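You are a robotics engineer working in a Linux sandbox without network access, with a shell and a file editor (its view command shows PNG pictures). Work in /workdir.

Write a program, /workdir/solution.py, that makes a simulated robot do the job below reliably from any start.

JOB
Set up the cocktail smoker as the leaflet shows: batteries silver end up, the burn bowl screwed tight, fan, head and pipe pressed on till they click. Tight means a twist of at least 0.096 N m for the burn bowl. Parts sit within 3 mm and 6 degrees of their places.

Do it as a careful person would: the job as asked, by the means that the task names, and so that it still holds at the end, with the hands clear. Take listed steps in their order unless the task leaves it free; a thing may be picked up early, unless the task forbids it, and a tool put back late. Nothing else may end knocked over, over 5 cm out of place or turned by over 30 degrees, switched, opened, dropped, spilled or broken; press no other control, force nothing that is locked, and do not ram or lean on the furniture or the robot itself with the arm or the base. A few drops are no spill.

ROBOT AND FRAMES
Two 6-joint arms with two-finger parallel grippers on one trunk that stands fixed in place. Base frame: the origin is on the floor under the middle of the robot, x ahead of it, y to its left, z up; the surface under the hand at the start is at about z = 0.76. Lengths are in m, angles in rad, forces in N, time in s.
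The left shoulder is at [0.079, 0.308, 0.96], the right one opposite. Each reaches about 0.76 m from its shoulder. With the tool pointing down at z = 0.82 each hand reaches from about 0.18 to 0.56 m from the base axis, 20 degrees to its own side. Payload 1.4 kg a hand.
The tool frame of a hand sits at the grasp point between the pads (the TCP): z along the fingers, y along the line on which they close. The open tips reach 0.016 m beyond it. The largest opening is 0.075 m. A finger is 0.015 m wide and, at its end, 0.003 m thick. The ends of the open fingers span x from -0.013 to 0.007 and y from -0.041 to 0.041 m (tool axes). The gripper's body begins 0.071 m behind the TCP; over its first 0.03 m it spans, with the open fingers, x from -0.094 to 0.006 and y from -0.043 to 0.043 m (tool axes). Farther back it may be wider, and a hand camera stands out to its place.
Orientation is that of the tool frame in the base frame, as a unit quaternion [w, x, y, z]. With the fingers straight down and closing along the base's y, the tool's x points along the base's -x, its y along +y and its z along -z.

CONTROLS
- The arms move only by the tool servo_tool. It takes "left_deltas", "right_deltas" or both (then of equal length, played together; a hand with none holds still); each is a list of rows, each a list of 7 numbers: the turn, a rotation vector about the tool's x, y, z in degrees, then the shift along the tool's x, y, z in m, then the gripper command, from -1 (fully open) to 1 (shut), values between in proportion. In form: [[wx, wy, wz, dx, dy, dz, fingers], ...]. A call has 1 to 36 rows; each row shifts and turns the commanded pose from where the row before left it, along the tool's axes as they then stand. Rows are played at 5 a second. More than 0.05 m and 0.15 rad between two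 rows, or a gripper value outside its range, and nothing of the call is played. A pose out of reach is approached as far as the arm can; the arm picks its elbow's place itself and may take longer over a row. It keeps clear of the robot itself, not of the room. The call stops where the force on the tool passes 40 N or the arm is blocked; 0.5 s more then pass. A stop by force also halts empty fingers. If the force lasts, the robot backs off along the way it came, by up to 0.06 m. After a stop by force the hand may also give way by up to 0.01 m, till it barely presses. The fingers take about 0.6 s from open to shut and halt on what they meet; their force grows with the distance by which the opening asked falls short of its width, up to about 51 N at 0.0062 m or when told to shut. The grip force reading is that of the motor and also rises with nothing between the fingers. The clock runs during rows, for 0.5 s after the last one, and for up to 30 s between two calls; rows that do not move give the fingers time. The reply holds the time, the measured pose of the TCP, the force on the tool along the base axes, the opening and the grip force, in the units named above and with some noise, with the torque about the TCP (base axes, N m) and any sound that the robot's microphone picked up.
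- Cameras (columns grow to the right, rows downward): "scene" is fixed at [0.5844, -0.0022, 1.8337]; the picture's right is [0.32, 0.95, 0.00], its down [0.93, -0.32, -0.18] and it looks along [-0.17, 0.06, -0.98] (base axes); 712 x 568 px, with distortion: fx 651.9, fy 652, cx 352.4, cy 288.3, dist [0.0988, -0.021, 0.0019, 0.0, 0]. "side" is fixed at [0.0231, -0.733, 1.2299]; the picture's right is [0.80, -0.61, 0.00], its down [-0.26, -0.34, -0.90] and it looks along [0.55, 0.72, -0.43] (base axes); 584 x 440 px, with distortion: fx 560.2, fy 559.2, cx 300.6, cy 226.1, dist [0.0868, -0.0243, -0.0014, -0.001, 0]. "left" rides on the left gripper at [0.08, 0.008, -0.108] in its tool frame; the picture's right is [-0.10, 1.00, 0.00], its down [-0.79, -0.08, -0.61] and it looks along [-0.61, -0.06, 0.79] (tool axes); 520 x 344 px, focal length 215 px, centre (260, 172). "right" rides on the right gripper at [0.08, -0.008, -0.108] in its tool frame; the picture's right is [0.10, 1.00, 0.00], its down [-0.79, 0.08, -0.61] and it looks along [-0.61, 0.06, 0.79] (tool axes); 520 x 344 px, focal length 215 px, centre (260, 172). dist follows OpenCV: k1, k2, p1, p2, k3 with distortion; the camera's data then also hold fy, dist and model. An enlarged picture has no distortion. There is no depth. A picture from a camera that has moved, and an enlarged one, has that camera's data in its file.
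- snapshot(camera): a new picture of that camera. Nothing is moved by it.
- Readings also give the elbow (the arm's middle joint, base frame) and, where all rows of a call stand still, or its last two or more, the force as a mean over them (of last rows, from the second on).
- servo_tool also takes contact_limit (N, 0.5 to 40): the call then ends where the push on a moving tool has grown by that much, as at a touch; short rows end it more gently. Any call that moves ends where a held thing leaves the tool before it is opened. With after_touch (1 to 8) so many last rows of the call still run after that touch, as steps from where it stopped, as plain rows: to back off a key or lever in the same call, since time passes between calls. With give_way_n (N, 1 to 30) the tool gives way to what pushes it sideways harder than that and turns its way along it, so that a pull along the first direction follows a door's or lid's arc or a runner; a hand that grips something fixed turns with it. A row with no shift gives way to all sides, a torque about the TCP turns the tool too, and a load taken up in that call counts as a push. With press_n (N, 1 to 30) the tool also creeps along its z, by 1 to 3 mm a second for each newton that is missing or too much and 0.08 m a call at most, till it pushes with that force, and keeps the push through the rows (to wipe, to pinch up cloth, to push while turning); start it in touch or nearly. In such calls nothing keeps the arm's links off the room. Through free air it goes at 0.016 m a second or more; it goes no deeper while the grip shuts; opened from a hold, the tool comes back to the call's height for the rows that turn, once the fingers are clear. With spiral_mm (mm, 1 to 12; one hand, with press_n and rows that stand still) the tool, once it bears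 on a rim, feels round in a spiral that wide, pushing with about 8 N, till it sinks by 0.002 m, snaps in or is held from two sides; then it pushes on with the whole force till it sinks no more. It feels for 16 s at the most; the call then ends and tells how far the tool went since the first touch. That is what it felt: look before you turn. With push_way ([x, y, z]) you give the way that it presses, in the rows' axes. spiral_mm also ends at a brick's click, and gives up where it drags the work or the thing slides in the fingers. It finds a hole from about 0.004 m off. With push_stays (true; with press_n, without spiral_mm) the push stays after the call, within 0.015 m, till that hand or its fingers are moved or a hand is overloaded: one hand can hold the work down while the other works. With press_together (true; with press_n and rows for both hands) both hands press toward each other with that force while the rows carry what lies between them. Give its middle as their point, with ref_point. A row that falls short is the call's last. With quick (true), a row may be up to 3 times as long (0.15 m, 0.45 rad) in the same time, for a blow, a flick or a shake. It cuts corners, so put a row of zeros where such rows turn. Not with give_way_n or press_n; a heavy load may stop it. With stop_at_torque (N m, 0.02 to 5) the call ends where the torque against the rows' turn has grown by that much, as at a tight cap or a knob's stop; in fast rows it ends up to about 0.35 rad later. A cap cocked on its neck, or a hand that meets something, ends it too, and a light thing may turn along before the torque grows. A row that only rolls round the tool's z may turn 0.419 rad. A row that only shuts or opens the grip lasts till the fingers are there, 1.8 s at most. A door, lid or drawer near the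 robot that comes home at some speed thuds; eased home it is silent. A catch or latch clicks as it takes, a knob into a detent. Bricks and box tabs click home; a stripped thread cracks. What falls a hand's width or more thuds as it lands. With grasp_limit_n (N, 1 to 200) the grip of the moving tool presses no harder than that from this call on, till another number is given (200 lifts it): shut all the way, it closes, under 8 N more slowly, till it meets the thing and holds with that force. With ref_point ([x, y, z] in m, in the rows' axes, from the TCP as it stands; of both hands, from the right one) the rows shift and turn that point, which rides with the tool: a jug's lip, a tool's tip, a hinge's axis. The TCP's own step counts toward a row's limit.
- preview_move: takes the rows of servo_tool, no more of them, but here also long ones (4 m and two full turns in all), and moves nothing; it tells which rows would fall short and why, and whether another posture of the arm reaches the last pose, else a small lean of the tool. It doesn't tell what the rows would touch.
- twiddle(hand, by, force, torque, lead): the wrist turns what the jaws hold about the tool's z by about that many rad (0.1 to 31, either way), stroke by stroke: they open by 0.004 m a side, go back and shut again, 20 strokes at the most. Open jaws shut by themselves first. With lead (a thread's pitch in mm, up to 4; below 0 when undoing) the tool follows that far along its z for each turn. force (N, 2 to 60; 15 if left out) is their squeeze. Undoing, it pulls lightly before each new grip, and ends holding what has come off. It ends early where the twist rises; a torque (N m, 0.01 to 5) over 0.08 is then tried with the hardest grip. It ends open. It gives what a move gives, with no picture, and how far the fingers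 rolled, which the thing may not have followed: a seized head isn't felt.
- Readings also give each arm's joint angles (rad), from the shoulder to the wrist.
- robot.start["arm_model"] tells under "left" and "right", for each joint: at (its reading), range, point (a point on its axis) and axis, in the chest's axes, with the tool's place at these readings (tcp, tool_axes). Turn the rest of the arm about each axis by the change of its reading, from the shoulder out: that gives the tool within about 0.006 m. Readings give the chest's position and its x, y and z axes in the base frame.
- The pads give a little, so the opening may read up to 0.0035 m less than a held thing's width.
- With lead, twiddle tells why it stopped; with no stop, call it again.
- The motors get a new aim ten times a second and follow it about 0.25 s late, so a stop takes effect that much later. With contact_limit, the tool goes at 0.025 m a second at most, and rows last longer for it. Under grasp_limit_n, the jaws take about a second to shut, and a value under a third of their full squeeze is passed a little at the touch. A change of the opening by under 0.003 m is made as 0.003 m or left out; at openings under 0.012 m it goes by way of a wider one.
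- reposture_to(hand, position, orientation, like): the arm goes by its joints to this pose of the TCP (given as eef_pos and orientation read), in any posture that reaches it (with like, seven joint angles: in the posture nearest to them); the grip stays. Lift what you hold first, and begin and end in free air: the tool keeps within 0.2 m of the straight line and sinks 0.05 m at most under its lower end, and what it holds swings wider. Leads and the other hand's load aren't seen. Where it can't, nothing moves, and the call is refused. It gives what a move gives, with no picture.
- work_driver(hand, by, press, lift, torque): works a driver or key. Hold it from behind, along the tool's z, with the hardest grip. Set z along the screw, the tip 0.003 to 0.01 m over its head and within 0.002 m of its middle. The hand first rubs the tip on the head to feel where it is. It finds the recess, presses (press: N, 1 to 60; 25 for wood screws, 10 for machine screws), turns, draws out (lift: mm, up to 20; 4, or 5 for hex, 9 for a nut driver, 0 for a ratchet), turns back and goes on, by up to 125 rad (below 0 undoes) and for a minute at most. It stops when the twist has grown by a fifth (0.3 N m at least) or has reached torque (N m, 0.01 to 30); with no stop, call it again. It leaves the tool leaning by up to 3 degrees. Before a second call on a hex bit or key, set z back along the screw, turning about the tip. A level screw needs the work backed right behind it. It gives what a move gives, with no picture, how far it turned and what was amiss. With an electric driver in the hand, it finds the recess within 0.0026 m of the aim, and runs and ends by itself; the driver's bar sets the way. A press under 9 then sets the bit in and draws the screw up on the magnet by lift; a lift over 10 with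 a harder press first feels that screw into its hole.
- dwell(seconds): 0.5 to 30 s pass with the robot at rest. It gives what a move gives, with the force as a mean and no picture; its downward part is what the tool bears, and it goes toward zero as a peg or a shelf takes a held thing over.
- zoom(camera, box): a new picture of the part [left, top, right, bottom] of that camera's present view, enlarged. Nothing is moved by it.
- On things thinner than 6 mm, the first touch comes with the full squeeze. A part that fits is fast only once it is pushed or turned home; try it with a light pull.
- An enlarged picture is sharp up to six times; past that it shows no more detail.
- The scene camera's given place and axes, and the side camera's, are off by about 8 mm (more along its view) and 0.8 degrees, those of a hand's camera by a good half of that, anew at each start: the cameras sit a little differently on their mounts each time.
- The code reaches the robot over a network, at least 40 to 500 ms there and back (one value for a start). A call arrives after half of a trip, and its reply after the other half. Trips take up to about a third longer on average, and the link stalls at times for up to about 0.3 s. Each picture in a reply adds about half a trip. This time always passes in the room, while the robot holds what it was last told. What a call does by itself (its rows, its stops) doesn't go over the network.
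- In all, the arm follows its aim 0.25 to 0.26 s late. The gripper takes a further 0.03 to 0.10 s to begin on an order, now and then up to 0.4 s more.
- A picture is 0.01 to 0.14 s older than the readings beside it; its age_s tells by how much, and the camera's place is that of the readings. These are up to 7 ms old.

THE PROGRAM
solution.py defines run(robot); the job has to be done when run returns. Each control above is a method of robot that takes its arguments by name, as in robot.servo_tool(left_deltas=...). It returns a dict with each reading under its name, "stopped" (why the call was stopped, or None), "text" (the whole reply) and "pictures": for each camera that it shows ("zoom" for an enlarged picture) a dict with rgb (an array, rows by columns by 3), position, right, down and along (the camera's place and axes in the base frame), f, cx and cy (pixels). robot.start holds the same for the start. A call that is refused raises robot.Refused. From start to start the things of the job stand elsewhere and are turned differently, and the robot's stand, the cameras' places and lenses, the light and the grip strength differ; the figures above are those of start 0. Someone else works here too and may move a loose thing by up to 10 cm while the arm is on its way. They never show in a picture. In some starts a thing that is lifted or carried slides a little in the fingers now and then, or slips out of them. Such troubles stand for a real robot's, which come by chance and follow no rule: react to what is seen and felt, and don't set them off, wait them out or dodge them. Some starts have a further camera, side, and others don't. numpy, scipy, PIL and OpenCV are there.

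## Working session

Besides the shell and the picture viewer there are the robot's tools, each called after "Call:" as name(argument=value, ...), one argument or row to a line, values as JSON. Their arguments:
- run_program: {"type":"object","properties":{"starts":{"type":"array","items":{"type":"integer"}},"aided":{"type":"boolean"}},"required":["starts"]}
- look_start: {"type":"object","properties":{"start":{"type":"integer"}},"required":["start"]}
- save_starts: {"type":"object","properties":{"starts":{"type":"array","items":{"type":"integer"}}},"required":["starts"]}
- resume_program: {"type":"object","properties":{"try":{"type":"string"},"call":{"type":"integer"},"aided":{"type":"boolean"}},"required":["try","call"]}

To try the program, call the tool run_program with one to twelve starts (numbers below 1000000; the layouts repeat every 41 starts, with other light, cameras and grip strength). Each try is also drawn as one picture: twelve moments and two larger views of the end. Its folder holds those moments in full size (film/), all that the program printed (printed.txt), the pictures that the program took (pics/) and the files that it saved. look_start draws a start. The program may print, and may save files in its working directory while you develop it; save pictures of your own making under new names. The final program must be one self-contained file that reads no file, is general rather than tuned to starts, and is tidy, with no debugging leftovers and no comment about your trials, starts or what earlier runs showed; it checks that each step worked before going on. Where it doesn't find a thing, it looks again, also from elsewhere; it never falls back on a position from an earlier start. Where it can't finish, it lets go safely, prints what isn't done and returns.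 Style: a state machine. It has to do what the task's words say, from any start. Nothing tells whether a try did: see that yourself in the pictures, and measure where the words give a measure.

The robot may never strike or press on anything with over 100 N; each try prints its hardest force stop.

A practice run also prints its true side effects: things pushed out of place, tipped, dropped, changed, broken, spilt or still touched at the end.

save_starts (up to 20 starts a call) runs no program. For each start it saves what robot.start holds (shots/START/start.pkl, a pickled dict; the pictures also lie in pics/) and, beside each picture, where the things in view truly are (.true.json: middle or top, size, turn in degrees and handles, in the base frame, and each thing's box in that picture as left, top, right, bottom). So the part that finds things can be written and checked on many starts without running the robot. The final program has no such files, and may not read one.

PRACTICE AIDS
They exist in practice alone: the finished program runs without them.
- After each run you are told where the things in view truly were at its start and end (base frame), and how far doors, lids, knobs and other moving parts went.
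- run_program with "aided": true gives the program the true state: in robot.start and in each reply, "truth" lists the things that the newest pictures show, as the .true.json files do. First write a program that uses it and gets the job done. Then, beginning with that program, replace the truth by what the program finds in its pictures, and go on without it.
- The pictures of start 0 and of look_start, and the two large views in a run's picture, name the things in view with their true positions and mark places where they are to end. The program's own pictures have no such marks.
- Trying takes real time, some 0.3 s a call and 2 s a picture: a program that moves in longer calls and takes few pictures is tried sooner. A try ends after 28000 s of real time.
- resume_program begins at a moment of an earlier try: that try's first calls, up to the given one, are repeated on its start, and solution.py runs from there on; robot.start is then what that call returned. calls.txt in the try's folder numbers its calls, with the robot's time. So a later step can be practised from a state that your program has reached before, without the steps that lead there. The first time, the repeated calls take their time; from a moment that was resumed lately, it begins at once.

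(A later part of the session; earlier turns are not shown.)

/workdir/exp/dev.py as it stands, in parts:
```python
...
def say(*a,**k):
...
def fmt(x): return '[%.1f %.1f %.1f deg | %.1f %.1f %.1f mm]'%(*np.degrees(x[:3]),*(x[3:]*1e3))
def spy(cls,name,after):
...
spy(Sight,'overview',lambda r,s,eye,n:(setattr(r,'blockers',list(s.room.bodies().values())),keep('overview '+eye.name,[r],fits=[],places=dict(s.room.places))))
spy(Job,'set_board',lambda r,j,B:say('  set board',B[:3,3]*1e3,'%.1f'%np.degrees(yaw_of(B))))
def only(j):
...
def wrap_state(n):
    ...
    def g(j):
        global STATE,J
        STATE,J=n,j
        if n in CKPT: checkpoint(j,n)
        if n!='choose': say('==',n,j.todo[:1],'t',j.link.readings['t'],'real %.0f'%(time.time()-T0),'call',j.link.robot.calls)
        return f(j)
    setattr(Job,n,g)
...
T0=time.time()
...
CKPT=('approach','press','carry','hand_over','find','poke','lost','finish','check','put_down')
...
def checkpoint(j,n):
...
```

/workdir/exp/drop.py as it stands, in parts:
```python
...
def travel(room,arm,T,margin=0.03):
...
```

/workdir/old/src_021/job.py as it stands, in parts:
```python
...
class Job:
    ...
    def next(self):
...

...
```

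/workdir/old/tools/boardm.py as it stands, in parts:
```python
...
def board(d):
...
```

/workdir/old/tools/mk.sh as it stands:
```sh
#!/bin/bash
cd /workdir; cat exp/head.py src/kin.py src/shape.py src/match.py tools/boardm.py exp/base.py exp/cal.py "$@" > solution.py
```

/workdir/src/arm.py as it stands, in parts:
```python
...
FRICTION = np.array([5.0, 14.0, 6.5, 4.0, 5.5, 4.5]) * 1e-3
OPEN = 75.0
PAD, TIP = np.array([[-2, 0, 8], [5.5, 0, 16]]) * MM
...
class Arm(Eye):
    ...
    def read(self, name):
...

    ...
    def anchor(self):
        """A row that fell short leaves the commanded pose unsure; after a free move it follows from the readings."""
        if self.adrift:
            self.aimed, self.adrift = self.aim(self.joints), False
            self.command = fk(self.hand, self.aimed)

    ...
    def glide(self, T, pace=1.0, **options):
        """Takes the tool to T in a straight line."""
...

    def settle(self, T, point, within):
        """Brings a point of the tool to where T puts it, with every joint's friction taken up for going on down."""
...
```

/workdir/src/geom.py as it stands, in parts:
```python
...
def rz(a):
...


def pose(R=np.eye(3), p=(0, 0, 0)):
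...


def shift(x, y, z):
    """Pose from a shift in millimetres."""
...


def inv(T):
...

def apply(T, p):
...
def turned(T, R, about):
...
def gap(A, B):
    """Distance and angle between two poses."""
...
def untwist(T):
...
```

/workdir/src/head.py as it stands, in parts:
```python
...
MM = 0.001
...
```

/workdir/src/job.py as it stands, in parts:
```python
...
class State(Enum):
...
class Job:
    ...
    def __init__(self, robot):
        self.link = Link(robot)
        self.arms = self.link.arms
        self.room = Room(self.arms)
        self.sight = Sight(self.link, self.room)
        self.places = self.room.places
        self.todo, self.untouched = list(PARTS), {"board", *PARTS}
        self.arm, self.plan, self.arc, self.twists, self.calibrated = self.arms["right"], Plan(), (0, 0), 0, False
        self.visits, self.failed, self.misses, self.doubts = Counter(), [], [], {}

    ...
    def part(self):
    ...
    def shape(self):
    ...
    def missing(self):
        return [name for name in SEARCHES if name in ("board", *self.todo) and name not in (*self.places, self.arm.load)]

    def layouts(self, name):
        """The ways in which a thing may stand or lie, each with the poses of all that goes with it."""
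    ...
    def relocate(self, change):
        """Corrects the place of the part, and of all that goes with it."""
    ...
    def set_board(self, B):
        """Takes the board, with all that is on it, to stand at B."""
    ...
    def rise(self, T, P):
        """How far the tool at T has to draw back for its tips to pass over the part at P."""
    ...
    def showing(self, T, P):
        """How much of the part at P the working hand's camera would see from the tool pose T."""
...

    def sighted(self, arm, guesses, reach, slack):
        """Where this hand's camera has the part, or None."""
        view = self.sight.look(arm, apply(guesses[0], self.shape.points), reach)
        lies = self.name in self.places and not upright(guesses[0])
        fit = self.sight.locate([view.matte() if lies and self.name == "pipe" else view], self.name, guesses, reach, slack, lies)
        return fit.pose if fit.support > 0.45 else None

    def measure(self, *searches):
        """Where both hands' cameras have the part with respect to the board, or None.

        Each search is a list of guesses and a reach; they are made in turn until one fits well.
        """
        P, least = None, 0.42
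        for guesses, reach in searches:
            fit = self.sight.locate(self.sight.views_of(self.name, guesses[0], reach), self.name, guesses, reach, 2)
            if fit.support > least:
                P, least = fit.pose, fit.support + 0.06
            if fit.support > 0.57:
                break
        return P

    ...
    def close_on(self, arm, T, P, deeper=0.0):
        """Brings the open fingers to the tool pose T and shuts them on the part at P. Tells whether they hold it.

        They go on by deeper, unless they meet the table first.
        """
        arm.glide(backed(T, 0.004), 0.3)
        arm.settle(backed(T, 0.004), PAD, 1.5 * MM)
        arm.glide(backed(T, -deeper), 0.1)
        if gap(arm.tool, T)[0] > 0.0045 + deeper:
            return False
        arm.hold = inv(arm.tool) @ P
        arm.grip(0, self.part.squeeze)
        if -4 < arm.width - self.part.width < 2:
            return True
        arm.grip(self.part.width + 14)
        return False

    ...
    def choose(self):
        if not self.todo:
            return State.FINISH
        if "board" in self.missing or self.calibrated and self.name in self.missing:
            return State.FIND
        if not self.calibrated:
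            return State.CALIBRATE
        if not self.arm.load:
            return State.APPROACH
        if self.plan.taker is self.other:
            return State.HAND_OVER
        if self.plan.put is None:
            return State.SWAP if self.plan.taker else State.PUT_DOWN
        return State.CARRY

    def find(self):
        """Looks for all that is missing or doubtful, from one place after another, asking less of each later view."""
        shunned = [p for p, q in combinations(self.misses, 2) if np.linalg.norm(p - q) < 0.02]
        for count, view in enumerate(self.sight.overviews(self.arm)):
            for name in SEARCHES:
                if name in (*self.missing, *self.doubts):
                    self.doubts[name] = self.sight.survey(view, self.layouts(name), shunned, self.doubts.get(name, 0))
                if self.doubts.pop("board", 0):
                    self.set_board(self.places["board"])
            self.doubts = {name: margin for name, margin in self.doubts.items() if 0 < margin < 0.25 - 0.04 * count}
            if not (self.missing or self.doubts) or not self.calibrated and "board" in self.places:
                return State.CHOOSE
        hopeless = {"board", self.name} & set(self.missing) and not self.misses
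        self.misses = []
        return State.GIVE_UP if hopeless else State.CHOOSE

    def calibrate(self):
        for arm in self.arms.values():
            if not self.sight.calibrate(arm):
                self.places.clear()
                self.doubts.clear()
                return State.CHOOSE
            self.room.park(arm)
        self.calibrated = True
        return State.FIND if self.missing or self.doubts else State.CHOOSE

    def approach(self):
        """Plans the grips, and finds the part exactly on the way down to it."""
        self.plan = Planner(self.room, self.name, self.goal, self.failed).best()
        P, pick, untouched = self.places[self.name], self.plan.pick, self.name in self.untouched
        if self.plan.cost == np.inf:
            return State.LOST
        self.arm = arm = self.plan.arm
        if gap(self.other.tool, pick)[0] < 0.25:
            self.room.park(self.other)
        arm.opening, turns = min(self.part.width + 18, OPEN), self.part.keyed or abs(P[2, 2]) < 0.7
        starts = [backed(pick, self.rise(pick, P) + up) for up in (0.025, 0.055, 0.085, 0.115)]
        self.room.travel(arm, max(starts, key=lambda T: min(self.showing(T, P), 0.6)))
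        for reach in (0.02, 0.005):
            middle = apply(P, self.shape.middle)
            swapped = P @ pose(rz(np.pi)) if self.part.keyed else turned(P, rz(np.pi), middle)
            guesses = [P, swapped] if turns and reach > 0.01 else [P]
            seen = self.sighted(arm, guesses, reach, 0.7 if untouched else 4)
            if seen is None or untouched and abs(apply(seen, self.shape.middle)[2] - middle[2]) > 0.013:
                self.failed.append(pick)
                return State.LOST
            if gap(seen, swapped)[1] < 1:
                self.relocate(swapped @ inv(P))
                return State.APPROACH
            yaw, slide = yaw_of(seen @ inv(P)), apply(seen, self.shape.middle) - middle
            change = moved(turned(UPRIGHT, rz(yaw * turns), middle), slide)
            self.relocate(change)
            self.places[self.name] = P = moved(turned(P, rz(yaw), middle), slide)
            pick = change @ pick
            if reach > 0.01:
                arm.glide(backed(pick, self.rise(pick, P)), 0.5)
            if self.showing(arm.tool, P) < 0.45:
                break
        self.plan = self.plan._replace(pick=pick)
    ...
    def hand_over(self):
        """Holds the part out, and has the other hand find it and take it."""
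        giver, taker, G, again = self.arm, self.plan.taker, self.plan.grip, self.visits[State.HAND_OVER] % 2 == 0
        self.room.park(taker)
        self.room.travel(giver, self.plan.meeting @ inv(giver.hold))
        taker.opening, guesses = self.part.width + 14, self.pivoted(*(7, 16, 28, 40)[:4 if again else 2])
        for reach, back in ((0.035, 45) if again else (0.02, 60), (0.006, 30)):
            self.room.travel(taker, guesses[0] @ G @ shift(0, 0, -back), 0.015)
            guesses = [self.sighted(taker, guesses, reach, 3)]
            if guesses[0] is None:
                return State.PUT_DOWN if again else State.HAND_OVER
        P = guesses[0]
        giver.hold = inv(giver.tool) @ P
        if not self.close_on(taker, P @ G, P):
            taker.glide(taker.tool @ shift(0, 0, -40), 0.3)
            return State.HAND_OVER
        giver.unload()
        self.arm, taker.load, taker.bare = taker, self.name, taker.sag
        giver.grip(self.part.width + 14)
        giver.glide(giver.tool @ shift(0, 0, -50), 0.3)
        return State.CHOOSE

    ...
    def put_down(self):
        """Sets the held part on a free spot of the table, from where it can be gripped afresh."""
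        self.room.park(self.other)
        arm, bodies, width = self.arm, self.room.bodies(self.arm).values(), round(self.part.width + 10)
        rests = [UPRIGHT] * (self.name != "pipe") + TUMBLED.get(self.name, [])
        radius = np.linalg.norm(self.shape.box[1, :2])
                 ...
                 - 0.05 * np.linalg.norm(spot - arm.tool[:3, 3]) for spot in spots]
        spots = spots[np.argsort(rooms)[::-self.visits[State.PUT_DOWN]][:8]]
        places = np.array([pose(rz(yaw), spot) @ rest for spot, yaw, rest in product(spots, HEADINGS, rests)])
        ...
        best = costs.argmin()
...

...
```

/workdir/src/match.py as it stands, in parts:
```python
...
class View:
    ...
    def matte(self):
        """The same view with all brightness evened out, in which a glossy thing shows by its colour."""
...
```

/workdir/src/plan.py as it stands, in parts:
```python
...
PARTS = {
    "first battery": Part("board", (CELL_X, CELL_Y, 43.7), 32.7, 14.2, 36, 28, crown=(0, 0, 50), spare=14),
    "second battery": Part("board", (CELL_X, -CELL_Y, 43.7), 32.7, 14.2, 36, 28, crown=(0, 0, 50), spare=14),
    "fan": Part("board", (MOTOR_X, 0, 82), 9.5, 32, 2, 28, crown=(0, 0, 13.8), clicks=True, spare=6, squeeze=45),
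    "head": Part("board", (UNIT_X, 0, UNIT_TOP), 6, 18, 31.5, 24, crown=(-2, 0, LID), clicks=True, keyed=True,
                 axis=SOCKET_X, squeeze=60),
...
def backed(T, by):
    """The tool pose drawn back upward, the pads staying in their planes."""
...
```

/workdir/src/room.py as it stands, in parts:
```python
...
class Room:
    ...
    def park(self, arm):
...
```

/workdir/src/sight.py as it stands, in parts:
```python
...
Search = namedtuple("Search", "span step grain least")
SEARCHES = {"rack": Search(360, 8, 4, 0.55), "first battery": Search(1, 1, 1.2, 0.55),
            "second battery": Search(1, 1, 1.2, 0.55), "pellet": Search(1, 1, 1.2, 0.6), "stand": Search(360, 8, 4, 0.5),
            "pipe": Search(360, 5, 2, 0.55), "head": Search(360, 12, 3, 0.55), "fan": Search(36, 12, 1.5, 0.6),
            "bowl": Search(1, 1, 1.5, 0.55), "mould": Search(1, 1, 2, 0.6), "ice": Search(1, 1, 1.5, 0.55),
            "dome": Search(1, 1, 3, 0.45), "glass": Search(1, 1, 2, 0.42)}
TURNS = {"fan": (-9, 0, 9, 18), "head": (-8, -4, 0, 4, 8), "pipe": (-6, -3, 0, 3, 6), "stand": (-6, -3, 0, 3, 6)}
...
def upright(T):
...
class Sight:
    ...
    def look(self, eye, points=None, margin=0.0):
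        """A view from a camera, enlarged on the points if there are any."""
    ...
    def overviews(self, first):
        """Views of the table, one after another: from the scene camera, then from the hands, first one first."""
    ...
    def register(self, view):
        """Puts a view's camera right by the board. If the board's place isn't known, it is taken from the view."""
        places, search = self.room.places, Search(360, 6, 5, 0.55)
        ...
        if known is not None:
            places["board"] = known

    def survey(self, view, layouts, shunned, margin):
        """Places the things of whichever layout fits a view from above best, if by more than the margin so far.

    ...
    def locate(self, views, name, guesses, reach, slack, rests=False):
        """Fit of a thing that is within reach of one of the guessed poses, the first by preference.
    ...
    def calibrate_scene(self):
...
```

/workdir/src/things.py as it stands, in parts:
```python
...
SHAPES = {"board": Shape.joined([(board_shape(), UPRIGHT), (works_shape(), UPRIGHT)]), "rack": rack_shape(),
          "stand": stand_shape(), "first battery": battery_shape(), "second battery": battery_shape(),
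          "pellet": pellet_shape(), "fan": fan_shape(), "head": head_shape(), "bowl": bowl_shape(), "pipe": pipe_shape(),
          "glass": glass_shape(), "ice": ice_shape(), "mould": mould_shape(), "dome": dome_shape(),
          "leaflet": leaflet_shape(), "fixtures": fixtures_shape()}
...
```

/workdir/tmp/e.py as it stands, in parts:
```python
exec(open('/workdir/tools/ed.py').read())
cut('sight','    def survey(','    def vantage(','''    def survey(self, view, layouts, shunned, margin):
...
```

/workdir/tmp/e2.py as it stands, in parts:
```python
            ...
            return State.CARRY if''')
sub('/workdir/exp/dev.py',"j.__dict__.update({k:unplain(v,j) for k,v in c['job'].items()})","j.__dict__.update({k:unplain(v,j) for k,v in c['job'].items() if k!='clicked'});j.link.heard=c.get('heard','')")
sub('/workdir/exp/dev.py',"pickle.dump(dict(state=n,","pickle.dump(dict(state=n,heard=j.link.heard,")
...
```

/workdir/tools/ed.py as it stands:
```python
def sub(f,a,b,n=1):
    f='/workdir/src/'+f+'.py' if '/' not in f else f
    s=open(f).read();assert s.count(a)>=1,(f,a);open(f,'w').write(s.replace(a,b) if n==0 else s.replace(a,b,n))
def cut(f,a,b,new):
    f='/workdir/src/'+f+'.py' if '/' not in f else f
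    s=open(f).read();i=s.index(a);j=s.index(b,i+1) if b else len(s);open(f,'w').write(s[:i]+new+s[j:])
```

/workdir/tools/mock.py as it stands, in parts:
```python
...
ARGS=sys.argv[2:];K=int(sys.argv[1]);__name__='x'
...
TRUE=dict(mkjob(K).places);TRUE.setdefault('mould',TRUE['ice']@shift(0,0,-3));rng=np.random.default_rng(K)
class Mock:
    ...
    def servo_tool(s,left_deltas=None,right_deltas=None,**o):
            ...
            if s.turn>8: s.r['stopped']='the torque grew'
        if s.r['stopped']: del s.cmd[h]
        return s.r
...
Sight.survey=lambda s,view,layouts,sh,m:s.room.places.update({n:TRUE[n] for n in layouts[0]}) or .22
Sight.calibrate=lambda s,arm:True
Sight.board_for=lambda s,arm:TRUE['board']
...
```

```bash
cd /workdir && python - <<'E'
exec(open('tools/ed.py').read())
sub('sight','"dome": Search(1, 1, 3, 0.45)','"dome": Search(1, 1, 3, 0.53)')
sub('job','list(PARTS), {"board", *PARTS}','list(PARTS), set(PARTS)')
sub('job','if name in ("board", *self.todo) and name not in','if name in self.todo and name not in')
sub('job','if "board" in self.missing or self.calibrated','if "board" not in self.places or self.calibrated')
cut('job','    def sighted(self','    def measure','''    def sighted(self, arm, name, guesses, reach, slack):
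        """Where this hand's camera has a thing, or None."""
        view, rests = self.sight.look(arm, apply(guesses[0], SHAPES[name].points), reach), name in self.places
        glossy = name == "pipe" and rests and not upright(guesses[0])
        fit = self.sight.locate([view.matte() if glossy else view], name, guesses, reach, slack, rests)
        return fit.pose if fit.support > 0.45 else None

    def turn_round(self, slack):
        """Tells whether the part, or its holder if it has one, is seen to face the other way, and puts its place right."""
        name = next(iter(self.layouts(self.name)[0]))
        P = self.places[name]
        reverse = P @ pose(rz(np.pi)) if self.part.keyed else turned(P, rz(np.pi), apply(P, self.shape.middle))
        seen = self.sighted(self.arm, name, [P, reverse], 0.02, slack)
        if seen is None or gap(seen, reverse)[1] > 1:
            return False
        self.relocate(reverse @ inv(P))
        return True

''')
cut('job','        for count, view in enumerate(self.sight.overviews','    def approach','''        for count, view in enumerate(self.sight.overviews(self.arm)):
            if "board" not in self.places and self.sight.register(view):
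                self.set_board(self.places["board"])
            for name in SEARCHES:
                if name in (*self.missing, *self.doubts):
                    self.doubts[name] = self.sight.survey(view, self.layouts(name), shunned, self.doubts.get(name, 0))
            self.doubts = {name: margin for name, margin in self.doubts.items() if 0 < margin < 0.25 - 0.04 * count}
            if "board" in self.places and not (self.calibrated and (self.missing or self.doubts)):
                return State.CHOOSE
        hopeless = ("board" not in self.places or self.name in self.missing) and not self.misses
        self.misses = []
        return State.GIVE_UP if hopeless else State.CHOOSE

    def calibrate(self):
        """Calibrates the arms and the scene camera on the board; all else is then looked for anew."""
        self.doubts.clear()
        for arm in self.arms.values():
            if not self.sight.calibrate(arm):
                self.places.clear()
                return State.FIND
            self.room.park(arm)
        for name in set(self.places) - {"board", "leaflet"}:
            del self.places[name]
        self.sight.calibrate_scene()
        self.calibrated = True
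        return State.FIND

''')
sub('sight','''"""Puts a view's camera right by the board. If the board's place isn't known, it is taken from the view."""''','''"""Puts a view's camera right by the board, and places the board if it is missing. Tells whether it is seen."""''')
sub('sight','''            places["board"] = known

''','''            places["board"] = known
        return fit.support > search.least

''')
cut('job','        arm.opening, turns = min(','            yaw, slide =','''        arm.opening, lies, slack = min(self.part.width + 18, OPEN), abs(P[2, 2]) < 0.7, 0.7 if untouched else 4
        starts = [backed(pick, self.rise(pick, P) + up) for up in (0.025, 0.055, 0.085, 0.115)]
        self.room.travel(arm, max(starts, key=lambda T: min(self.showing(T, P), 0.6)))
        if (lies or untouched and self.part.keyed) and self.turn_round(slack):
            return State.APPROACH
        for reach in (0.02, 0.005):
            middle, seen = apply(P, self.shape.middle), self.sighted(arm, self.name, [P], reach, slack)
            if seen is None or untouched and abs(apply(seen, self.shape.middle)[2] - middle[2]) > 0.013:
                self.failed.append(pick)
                return State.LOST
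''')
sub('job','rz(yaw * turns)','rz(yaw * (lies or self.part.keyed))')
sub('job','self.sighted(taker, guesses, reach, 3)','self.sighted(taker, self.name, guesses, reach, 3)')
sub('job','''            taker.glide(taker.tool @ shift(0, 0, -40), 0.3)
            return State.HAND_OVER''','''            taker.glide(taker.tool @ shift(0, 0, -40), 0.3)
            return State.HAND_OVER if self.visits[State.HAND_OVER] % 4 else State.PUT_DOWN''')
sub('job','[::-self.visits[State.PUT_DOWN]]','[::-max(self.visits[State.PUT_DOWN], 1)]')
sub('/workdir/tools/mock.py','Sight.calibrate=','Sight.register=lambda s,v:s.room.places.update(board=TRUE["board"]) or True\nSight.calibrate_scene=lambda s:0\nSight.calibrate=')
sub('/workdir/exp/dev.py',"        if n in CKPT: checkpoint(j,n)\n","        if n in CKPT: checkpoint(j,n)\n        if time.time()-T0>3000 and n=='find': raise RuntimeError('too long')\n")
sub('/workdir/exp/dev.py',"spy(Job,'set_board'","spy(Sight,'register',lambda r,s,v:say('  register',r,fmt(untwist(inv(s.scene.mount)@v.camera))))\nspy(Job,'set_board'")
E
grep -c . runs/034_start16/log.txt; grep "^== " runs/034_start16/log.txt | tail -1;  grep "^== " runs/033_start15/log.txt | tail -1; sed -n '/def settle/,/def lower/p' src/arm.py;  (python tools/mock.py 3 > tmp/o1.txt & python tools/mock.py 5 from:pipe drop:pipe > tmp/o2.txt; wait); cut -c1-300 tmp/o1.txt tmp/o2.txt
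```

```text
380
== finish [] t 979.5 real 2151 call 666
== finish [] t 1285.4 real 2317 call 689
    def settle(self, T, point, within):
        """Brings a point of the tool to where T puts it, with every joint's friction taken up for going on down."""
        goal, sag = ik(self.hand, T), self.sag
        trend = ik(self.hand, moved(T, -0.01 * UP)) - goal
        self.way = np.where(np.abs(trend) > 0.002, np.sign(trend), np.where(self.way == 0, 1, self.way))
        back = self.way * (2 * FRICTION + 0.006)
        for turn in range(5):
            self.play([self.aim(goal) - back * part for part in EASING])
            miss = np.linalg.norm((apply(T, point) - apply(self.tool, point)) * [1, 1, 0.4])
            self.sag = self.sag + np.clip(goal - self.joints, -0.012, 0.012) * np.clip(miss / 0.004, 0.3, 0.9)
            if miss < within or turn > 1 and miss > 0.003:
                break
        if miss > 0.003:
            self.sag = sag
        return miss <= 0.003

    def lower(self, by, speed, force=0.0):
find calibrate find 
first battery t=15 ('right', '4.3', '(10 25)', '(35 25)') None: approach grasp [0.39 0.04 0.93] (-38 25) 60 carry align insert press release check 
second battery t=72 ('right', '4.8', '(10 25)', '(15 25)') None: approach grasp [tight right 6 at 24/25 first battery] [array([0.39, 0.04, 0.93]), array([ 0.53, -0.27,  0.86])] [0.39 0.04 0.93] (-38 25) 35 carry align insert press release check 
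fan t=124 ('right', '3.4', '(19 20)', '(55 20)') None: approach grasp [0.39 0.04 0.93] (-38 25) 60 carry align insert press release check 
head t=163 ('right', '4.1', '(17 25)', '(15 25)') None: approach grasp [0.39 0.04 0.93] (-38 25) 35 carry align insert press release check 
bowl t=202 ('right', '2.0', '(-18 20)', '(25 20)') None: approach grasp [0.39 0.04 0.93] (-38 25) 56 carry align insert thread screw screw screw screw screw screw screw screw screw tighten tighten tighten release check 
pellet t=371 ('right', '3.8', '(10 25)', '(25 25)') None: approach grasp [0.39 0.04 0.93] (-38 25) 38 carry align insert press release check 
glass t=410 ('left', '2.7', '(-18 25)', '(-25 25)') None: approach grasp [tight left 8 at 1/14 glass] [array([0.4 , 0.23, 0.85]), array([ 0.52, -0.11,  0.93])] 
glass t=429 ('left', '2.8', '(2 25)', '(-25 25)') None: approach grasp 
glass t=449 ('left', '2.9', '(-38 25)', '(-25 25)') None: approach grasp [tight left 8 at 0/32 glass] [array([0.4 , 0.23, 0.85]), array([ 0.52, -0.11,  0.93])] 
glass t=469 ('left', '3.0', '(22 25)', '(-25 25)') None: approach grasp 
glass t=490 ('left', '3.4', '(-68 25)', '(-25 25)') None: approach grasp 
glass t=513 ('left', '3.5', '(52 25)', '(-25 25)') None: approach grasp 
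glass t=536 ('left', '3.7', '(-88 25)', '(-25 25)') None: approach grasp 
glass t=559 ('left', '3.8', '(72 25)', '(-25 25)') None: approach grasp 
glass t=584 ('right', '4.9', '(52 50)', '(35 50)') None: approach grasp [0.21 0.44 1.08] (45 31) 60 carry align insert release check 
ice t=618 ('left', '3.1', '(2 25)', '(-25 25)') None: approach grasp 
ice t=637 ('left', '3.2', '(-18 25)', '(-25 25)') None: approach grasp 
ice t=657 ('left', '3.2', '(22 25)', '(-25 25)') None: approach grasp 
ice t=677 ('left', '3.5', '(-38 25)', '(-25 25)') None: approach grasp 
ice t=699 ('left', '3.6', '(52 25)', '(-25 25)') None: approach grasp 
ice t=721 ('left', '4.0', '(-68 25)', '(-25 25)') None: approach grasp 
ice t=744 ('left', '4.0', '(72 25)', '(-25 25)') None: approach grasp 
ice t=768 ('left', '5.5', '(-88 25)', '(-25 25)') None: approach grasp 
ice t=792 ('left', '5.6', '(92 25)', '(-25 25)') None: approach grasp 
ice t=814 ('left', '5.8', '(2 50)', '(-25 50)') None: approach grasp 
ice t=833 ('left', '6.1', '(-18 50)', '(-25 50)') None: approach grasp 
ice t=853 ('left', '6.1', '(2 25)', '(-25 25)') None: approach grasp give_up Not done: ice, dome, pipe
finish 878.3999999999982 214 cpu 83.39810419082642

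pipe t=6 ('right', '13.7', '(5 48)', '(-6 40)') ('(-4 62)', '(-108 49)'): approach grasp [tight right 6 at 0/65 fixtures] [array([0.2 , 0.44, 1.08]), array([ 0.66, -0.37,  0.88])] hand_over    dropped [0.52 0.25 0.76] [0.6 0.8 0. ]
lost find 
pipe t=80 ('left', '6.4', '(53 5)', '(53 36)') ('(-43 69)', '(50 45)'): approach grasp hand_over hand_over hand_over [0.47 0.24 0.76] (-0 4) put_down 
pipe t=215 ('left', '6.2', '(0 5)', '(53 36)') ('(-43 69)', '(50 45)'): approach grasp hand_over hand_over hand_over hand_over [0.47 0.24 0.76] (0 5) put_down 
pipe t=381 ('left', '6.2', '(-0 5)', '(53 36)') ('(-43 69)', '(50 45)'): approach grasp hand_over hand_over [high 1.16] hand_over [high 1.16] hand_over [0.41 0.25 0.76] (-12 5) put_down 
pipe t=555 ('left', '6.2', '(-10 5)', '(53 36)') ('(-43 69)', '(50 45)'): approach grasp [0.47 0.24 0.76] (-0 4) put_down give_up [high 1.16] Not done: pipe
finish 601.1999999999999 57 cpu 34.987749338150024
```

```bash
cd /workdir && python - <<'E'
exec(open('tools/ed.py').read())
sub('arm','''        back = self.way * (2 * FRICTION + 0.006)
''','''        back, miss = self.way * (2 * FRICTION + 0.006), np.inf
''')
sub('arm','''            miss = np.linalg.norm((apply(T, point)''','''            last, miss = miss, np.linalg.norm((apply(T, point)''')
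sub('arm','turn > 1 and miss > 0.003:','turn > 1 and miss > max(0.003, 0.8 * last):')
sub('arm','"""A row that fell short leaves the commanded pose unsure; after a free move it follows from the readings."""','"""If the commanded pose has become unsure, it follows from the readings after a free move."""')
sub('job','        arm.settle(backed(T, 0.004), PAD, 1.5 * MM)\n','        arm.adrift |= not arm.settle(backed(T, 0.004), PAD, 1.5 * MM)\n')
sub('/workdir/tools/mock.py',"if s.r['stopped']: del s.cmd[h]","if s.r['stopped']: s.cmd.pop(h) if 'one' in ARGS else s.cmd.clear()")
E
(python tools/mock.py 3 from:bowl one > tmp/o1.txt & python tools/mock.py 5 from:pipe drop:pipe > tmp/o2.txt; wait); cut -c1-300 tmp/o1.txt tmp/o2.txt
```

```text
bowl t=5 ('right', '2.0', '(-18 20)', '(25 20)') None: approach grasp [0.39 0.02 0.96] (-41 25) 56 carry align insert thread screw screw screw screw screw screw screw screw screw tighten tighten tighten release check 
pellet t=177 ('right', '3.8', '(10 25)', '(25 25)') None: approach grasp [0.39 0.02 0.96] (-41 25) 47 carry align insert press release check 
glass t=216 ('left', '2.7', '(-18 25)', '(-25 25)') None: approach grasp [ 0.4  -0.14  0.9 ] (66 45) 60 carry align insert release check 
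ice t=337 ('left', '3.1', '(2 25)', '(-25 25)') None: approach grasp [ 0.4  -0.14  0.9 ] (66 45) 60 carry align insert release check 
dome t=394 ('left', '3.8', '(2 40)', '(-25 40)') None: approach grasp [ 0.35 -0.09  0.96] (36 45) 60 carry align insert release check 
pipe t=518 ('right', '11.5', '(-8 52)', '(-5 50)') ('(101 52)', '(-60 50)'): approach grasp hand_over [ 0.32 -0.19  1.  ] (47 45) 50 carry align insert press release check The smoker is set up.
finish 657.0 177 cpu 27.367375373840332

pipe t=6 ('right', '13.7', '(5 48)', '(-6 40)') ('(-4 62)', '(-108 49)'): approach grasp [tight right 6 at 0/65 fixtures] [array([0.2 , 0.44, 1.08]), array([ 0.66, -0.37,  0.88])] hand_over    dropped [0.52 0.25 0.76] [0.6 0.8 0. ]
lost find 
pipe t=80 ('left', '6.4', '(53 5)', '(53 36)') ('(-43 69)', '(50 45)'): approach grasp hand_over [0.36 0.11 1.06] (-32 25) 32 carry align insert press release check The smoker is set up.
finish 153.4 46 cpu 15.750098943710327
```

```bash
cd /workdir && cat tools/mk.sh && cat exp/dev.py && wc -l src/*
```

```text
#!/bin/bash
cd /workdir; cat $(for f in $(cat src/ORDER); do echo src/$f.py; done) "$@" > solution.py; python -c "exec(open('solution.py').read().replace(\"open('log.txt'\",\"open('/dev/null'\"))"


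import pickle, time, traceback
np.set_printoptions(precision=2, suppress=True, linewidth=200)
LOG = open('log.txt', 'w')
def say(*a,**k):
    print(*a, file=LOG, flush=True,**k)
NAMES={'oak pellet':'pellet','rocks glass':'glass','ice ball':'ice','smoke dome':'dome','fan wheel':'fan','smoker head':'head','burn bowl':'bowl','smoke pipe':'pipe','ice mould':'mould','smoker board':'board'}
def true_poses(truth):
    out={};nb=0
    for t in truth or []:
        n=NAMES.get(t['name'])
        if t['name']=='battery': n=('first battery','second battery')[nb];nb+=1
        if n is None or 'centre' not in t: continue
        out[n]=pose(rz(np.radians(t['yaw'])),[*t['centre'][:2],t['foot_top_z'][0]])
    return out
def fmt(x): return '[%.1f %.1f %.1f deg | %.1f %.1f %.1f mm]'%(*np.degrees(x[:3]),*(x[3:]*1e3))
def spy(cls,name,after):
    f=getattr(cls,name)
    def g(*a,**k):
        r=f(*a,**k);after(r,*a,**k);return r
    setattr(cls,name,g)
spy(Sight,'fit_board',lambda r,s,arm,reach:(r.support<.6 or VERBOSE or reach>.1) and say('  board',arm.hand,reach,'%.2f'%r.support,r.count,fmt(untwist(inv(s.room.places['board'])@r.pose)),'sd',np.sqrt(np.diag(r.cov)[3:])*1e3))
spy(Sight,'fit_fingers',lambda r,s,arm,v:say('  fingers',arm.hand,'%.2f'%r.support,r.count,fmt(untwist(arm.given_mount@r.pose)),'sd',fmt(np.sqrt(np.diag(r.cov)))))
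VIEWS=[]
def keep(tag,views,**k):
    VIEWS.append(dict(tag=tag,views=[dict(rgb=np.uint8(v.rgb.clip(0,255)),f=v.f,cx=v.centre[0]+.5,cy=v.centre[1]+.5,camera=v.camera.copy(),blockers=[(next((n for n,x in SHAPES.items() if x is s),None) or round(2*s.bulk[0][:,1].min()),T) for s,T in v.blockers]) for v in views],**k))
def save(): pickle.dump(VIEWS,open('views.pkl','wb'))
VERBOSE=0
J=None
def on_locate(r,s,views,name,T,*a):
    T=T[0]
    keep(name+' '+STATE,views,fits=[(name,r.pose)])
    say('  locate',name,'%.2f'%r.support,r.count,'moved',fmt(untwist(inv(T)@r.pose)),*(('goal',fmt(untwist(inv(J.goal)@r.pose))) if STATE not in('approach','hand_over') else ()),len(views))
spy(Sight,'locate',on_locate)
def on_play(r,a,aims,**k):
    R=a.link.readings
    known=('stops so far','t:','left_','right_','left joints allow','right joints allow','chest','truth')
    extra=[l for l in R['text'].splitlines() if not l.startswith(known)]
    if extra or not r: say('   !!',a.hand,R['stopped'],extra)
    if J and J.todo and J.part.base in J.places:
        print(a.link.robot.calls,STATE,a.hand,len(aims),'part',fmt(untwist(inv(J.goal)@a.tool@a.hold)) if a.load else '','lag',((np.array(aims[-1])+a.offsets-a.joints)*1e3).round(),'way',a.way.astype(int),'sag',(a.sag*1e3).round(),'F',a.read('force'),'M',a.read('moment'),'w %.1f'%a.width,file=TRACE,flush=True)
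    if STATE in LOUD and J and a is J.arm:
        P=inv(J.goal)@a.tool@a.hold
        say('    play',fmt(untwist(P)),'F',np.array(R.get(a.hand+'_mean force',a.read('force'))),'M',a.read('moment'),'w %.1f'%a.width)
LOUD=('insert','press','screw');TRACE=open('log.txt'.replace('log','trace'),'w') if LOG.name!='/dev/null' else LOG
spy(Arm,'play',on_play)
spy(Arm,'settle',lambda r,a,T,point=np.zeros(3),within=0:say('  settle',r,(apply(a.tool,point)-apply(T,point))*1e3))
spy(Arm,'grip',lambda r,a,*x:say('  grip',x,'%.1f'%a.width,a.read('grip_force')))
def ht(T): return '-' if T is None else '(%.0f %.0f)'%(np.degrees(np.arctan2(T[1,2],T[0,2])),np.degrees(np.arccos(-T[2,2])))
def on_plan(p,*a): say('  plan',p.arm and (p.arm.hand,'%.1f'%p.cost,ht(p.pick),ht(p.put)),p.taker and ('relay',p.grip[:3,3]*1e3,ht(p.meeting@p.grip)))
spy(Planner,'best',on_plan)
spy(Sight,'spot',lambda r,s,view,shape,search,sh:say('  spot',search,'%.2f'%r.support,r.count,r.pose[:3,3]*1e3,'%.0f'%np.degrees(yaw_of(r.pose))))
spy(Sight,'overview',lambda r,s,eye,n:(setattr(r,'blockers',list(s.room.bodies().values())),keep('overview '+eye.name,[r],fits=[],places=dict(s.room.places))))
spy(Sight,'register',lambda r,s,v:say('  register',r,fmt(untwist(inv(s.scene.mount)@v.camera))))
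spy(Job,'set_board',lambda r,j,B:say('  set board',B[:3,3]*1e3,'%.1f'%np.degrees(yaw_of(B))))
def only(j):
    if ONLY:
        keepers=[n for n in PARTS if n in ONLY or n not in j.untouched]
        for n in list(PARTS):
            if n not in keepers: del PARTS[n]
        j.todo=[n for n in ONLY]
spy(Job,'calibrate',lambda r,j:only(j))
STATE=''
def wrap_state(n):
    f=getattr(Job,n)
    def g(j):
        global STATE,J
        STATE,J=n,j
        if n in CKPT: checkpoint(j,n)
        if time.time()-T0>3000 and n=='find': raise RuntimeError('too long')
        if n!='choose': say('==',n,j.todo[:1],'t',j.link.readings['t'],'real %.0f'%(time.time()-T0),'call',j.link.robot.calls)
        return f(j)
    setattr(Job,n,g)
for st in State:
    if hasattr(Job,st.name.lower()): wrap_state(st.name.lower())
T0=time.time()
_run=run
CKPT=('approach','press','carry','hand_over','find','poke','lost','finish','check','put_down')
RESUME=None;ONLY=None
class Proxy:
    def __init__(s,robot): s.robot,s.start,s.calls,s.Refused=robot,robot.start,0,robot.Refused
    def __getattr__(s,n):
        def f(**k):
            s.calls+=1
            return getattr(s.robot,n)(**k)
        return f
def plain(x,j):
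    if isinstance(x,Counter): return ('@cnt',{k.name:v for k,v in x.items()})
    if isinstance(x,Arm): return ('@arm',x.hand)
    if isinstance(x,tuple) and hasattr(x,'_fields'): return ('@nt',type(x).__name__,[plain(v,j) for v in x])
    return x
def unplain(x,j):
    if isinstance(x,tuple) and len(x) and isinstance(x[0],str):
        if x[0]=='@cnt': return Counter({State[k]:v for k,v in x[1].items()})
        if x[0]=='@arm': return j.arms[x[1]]
        if x[0]=='@nt': return globals()[x[1]](*[unplain(v,j) for v in x[2]])
    return x
def checkpoint(j,n):
    start={k:v for k,v in j.link.robot.start.items() if k!='pictures'}
    start['pictures']={c:{k:(v.shape if k=='rgb' else v) for k,v in p.items()} for c,p in j.link.robot.start['pictures'].items()}
    pickle.dump(dict(state=n,heard=j.link.heard,calls=j.link.robot.calls,start=start,readings={k:v for k,v in j.link.readings.items() if k!='pictures'},
      arms={h:{k:v for k,v in a.__dict__.items() if k!='link'} for h,a in j.arms.items()},places=j.places,scene=j.sight.scene.mount,
      job={k:plain(v,j) for k,v in j.__dict__.items() if k not in('link','arms','room','sight','places')}),open('ck_%d.pkl'%j.link.robot.calls,'wb'))
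def resumed(robot):
    import base64,zlib
    c=pickle.loads(zlib.decompress(base64.b64decode(RESUME)))
    for p in c['start']['pictures'].values(): p['rgb']=np.zeros(p['rgb'],np.uint8)
    robot.start,robot.calls=c['start'],c['calls']
    j=Job(robot);j.link.readings=c['readings']
    for h,a in j.arms.items(): a.__dict__.update(c['arms'][h])
    j.places.update(c['places']);j.sight.scene.mount=c['scene']
    if 'head' not in c['job']['todo'] and 'head' not in c['job']['untouched']: j.sight.landmark=HEADED_BOARD
    for a in j.arms.values(): a.bare=getattr(a,'bare',a.sag);a.aimed=c['arms'][a.hand].get('aimed',ik(a.hand,a.command))
    j.__dict__.update({k:unplain(v,j) for k,v in c['job'].items() if k!='clicked'});j.link.heard=c.get('heard','')
    return j,State[c['state'].upper()]
def main(robot):
    if RESUME:
        j,state=resumed(robot)
        only(j)
        for n in list(PARTS):
            if n not in j.todo and n in j.untouched: del PARTS[n]
        j.visits[state]-=1;j.run(state)
    else:
        j=Job(robot)
        j.run()
def run(robot):
    try: main(Proxy(robot))
    except Exception: say(traceback.format_exc());raise
    finally:
        save()
        if J and 'board' in J.places: say('end',*(n+fmt(untwist(inv(J.places['board'])@T)) for n,T in J.places.items() if n in PARTS and n not in J.todo),'board',J.places.get('board',np.eye(4))[:3,3]*1e3,sep='\n  ')
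     1 src/ORDER
   201 src/arm.py
    97 src/geom.py
    25 src/head.py
   599 src/job.py
    65 src/kin.py
   188 src/match.py
   187 src/plan.py
   110 src/room.py
   215 src/shape.py
   268 src/sight.py
   242 src/things.py
  2198 total
```

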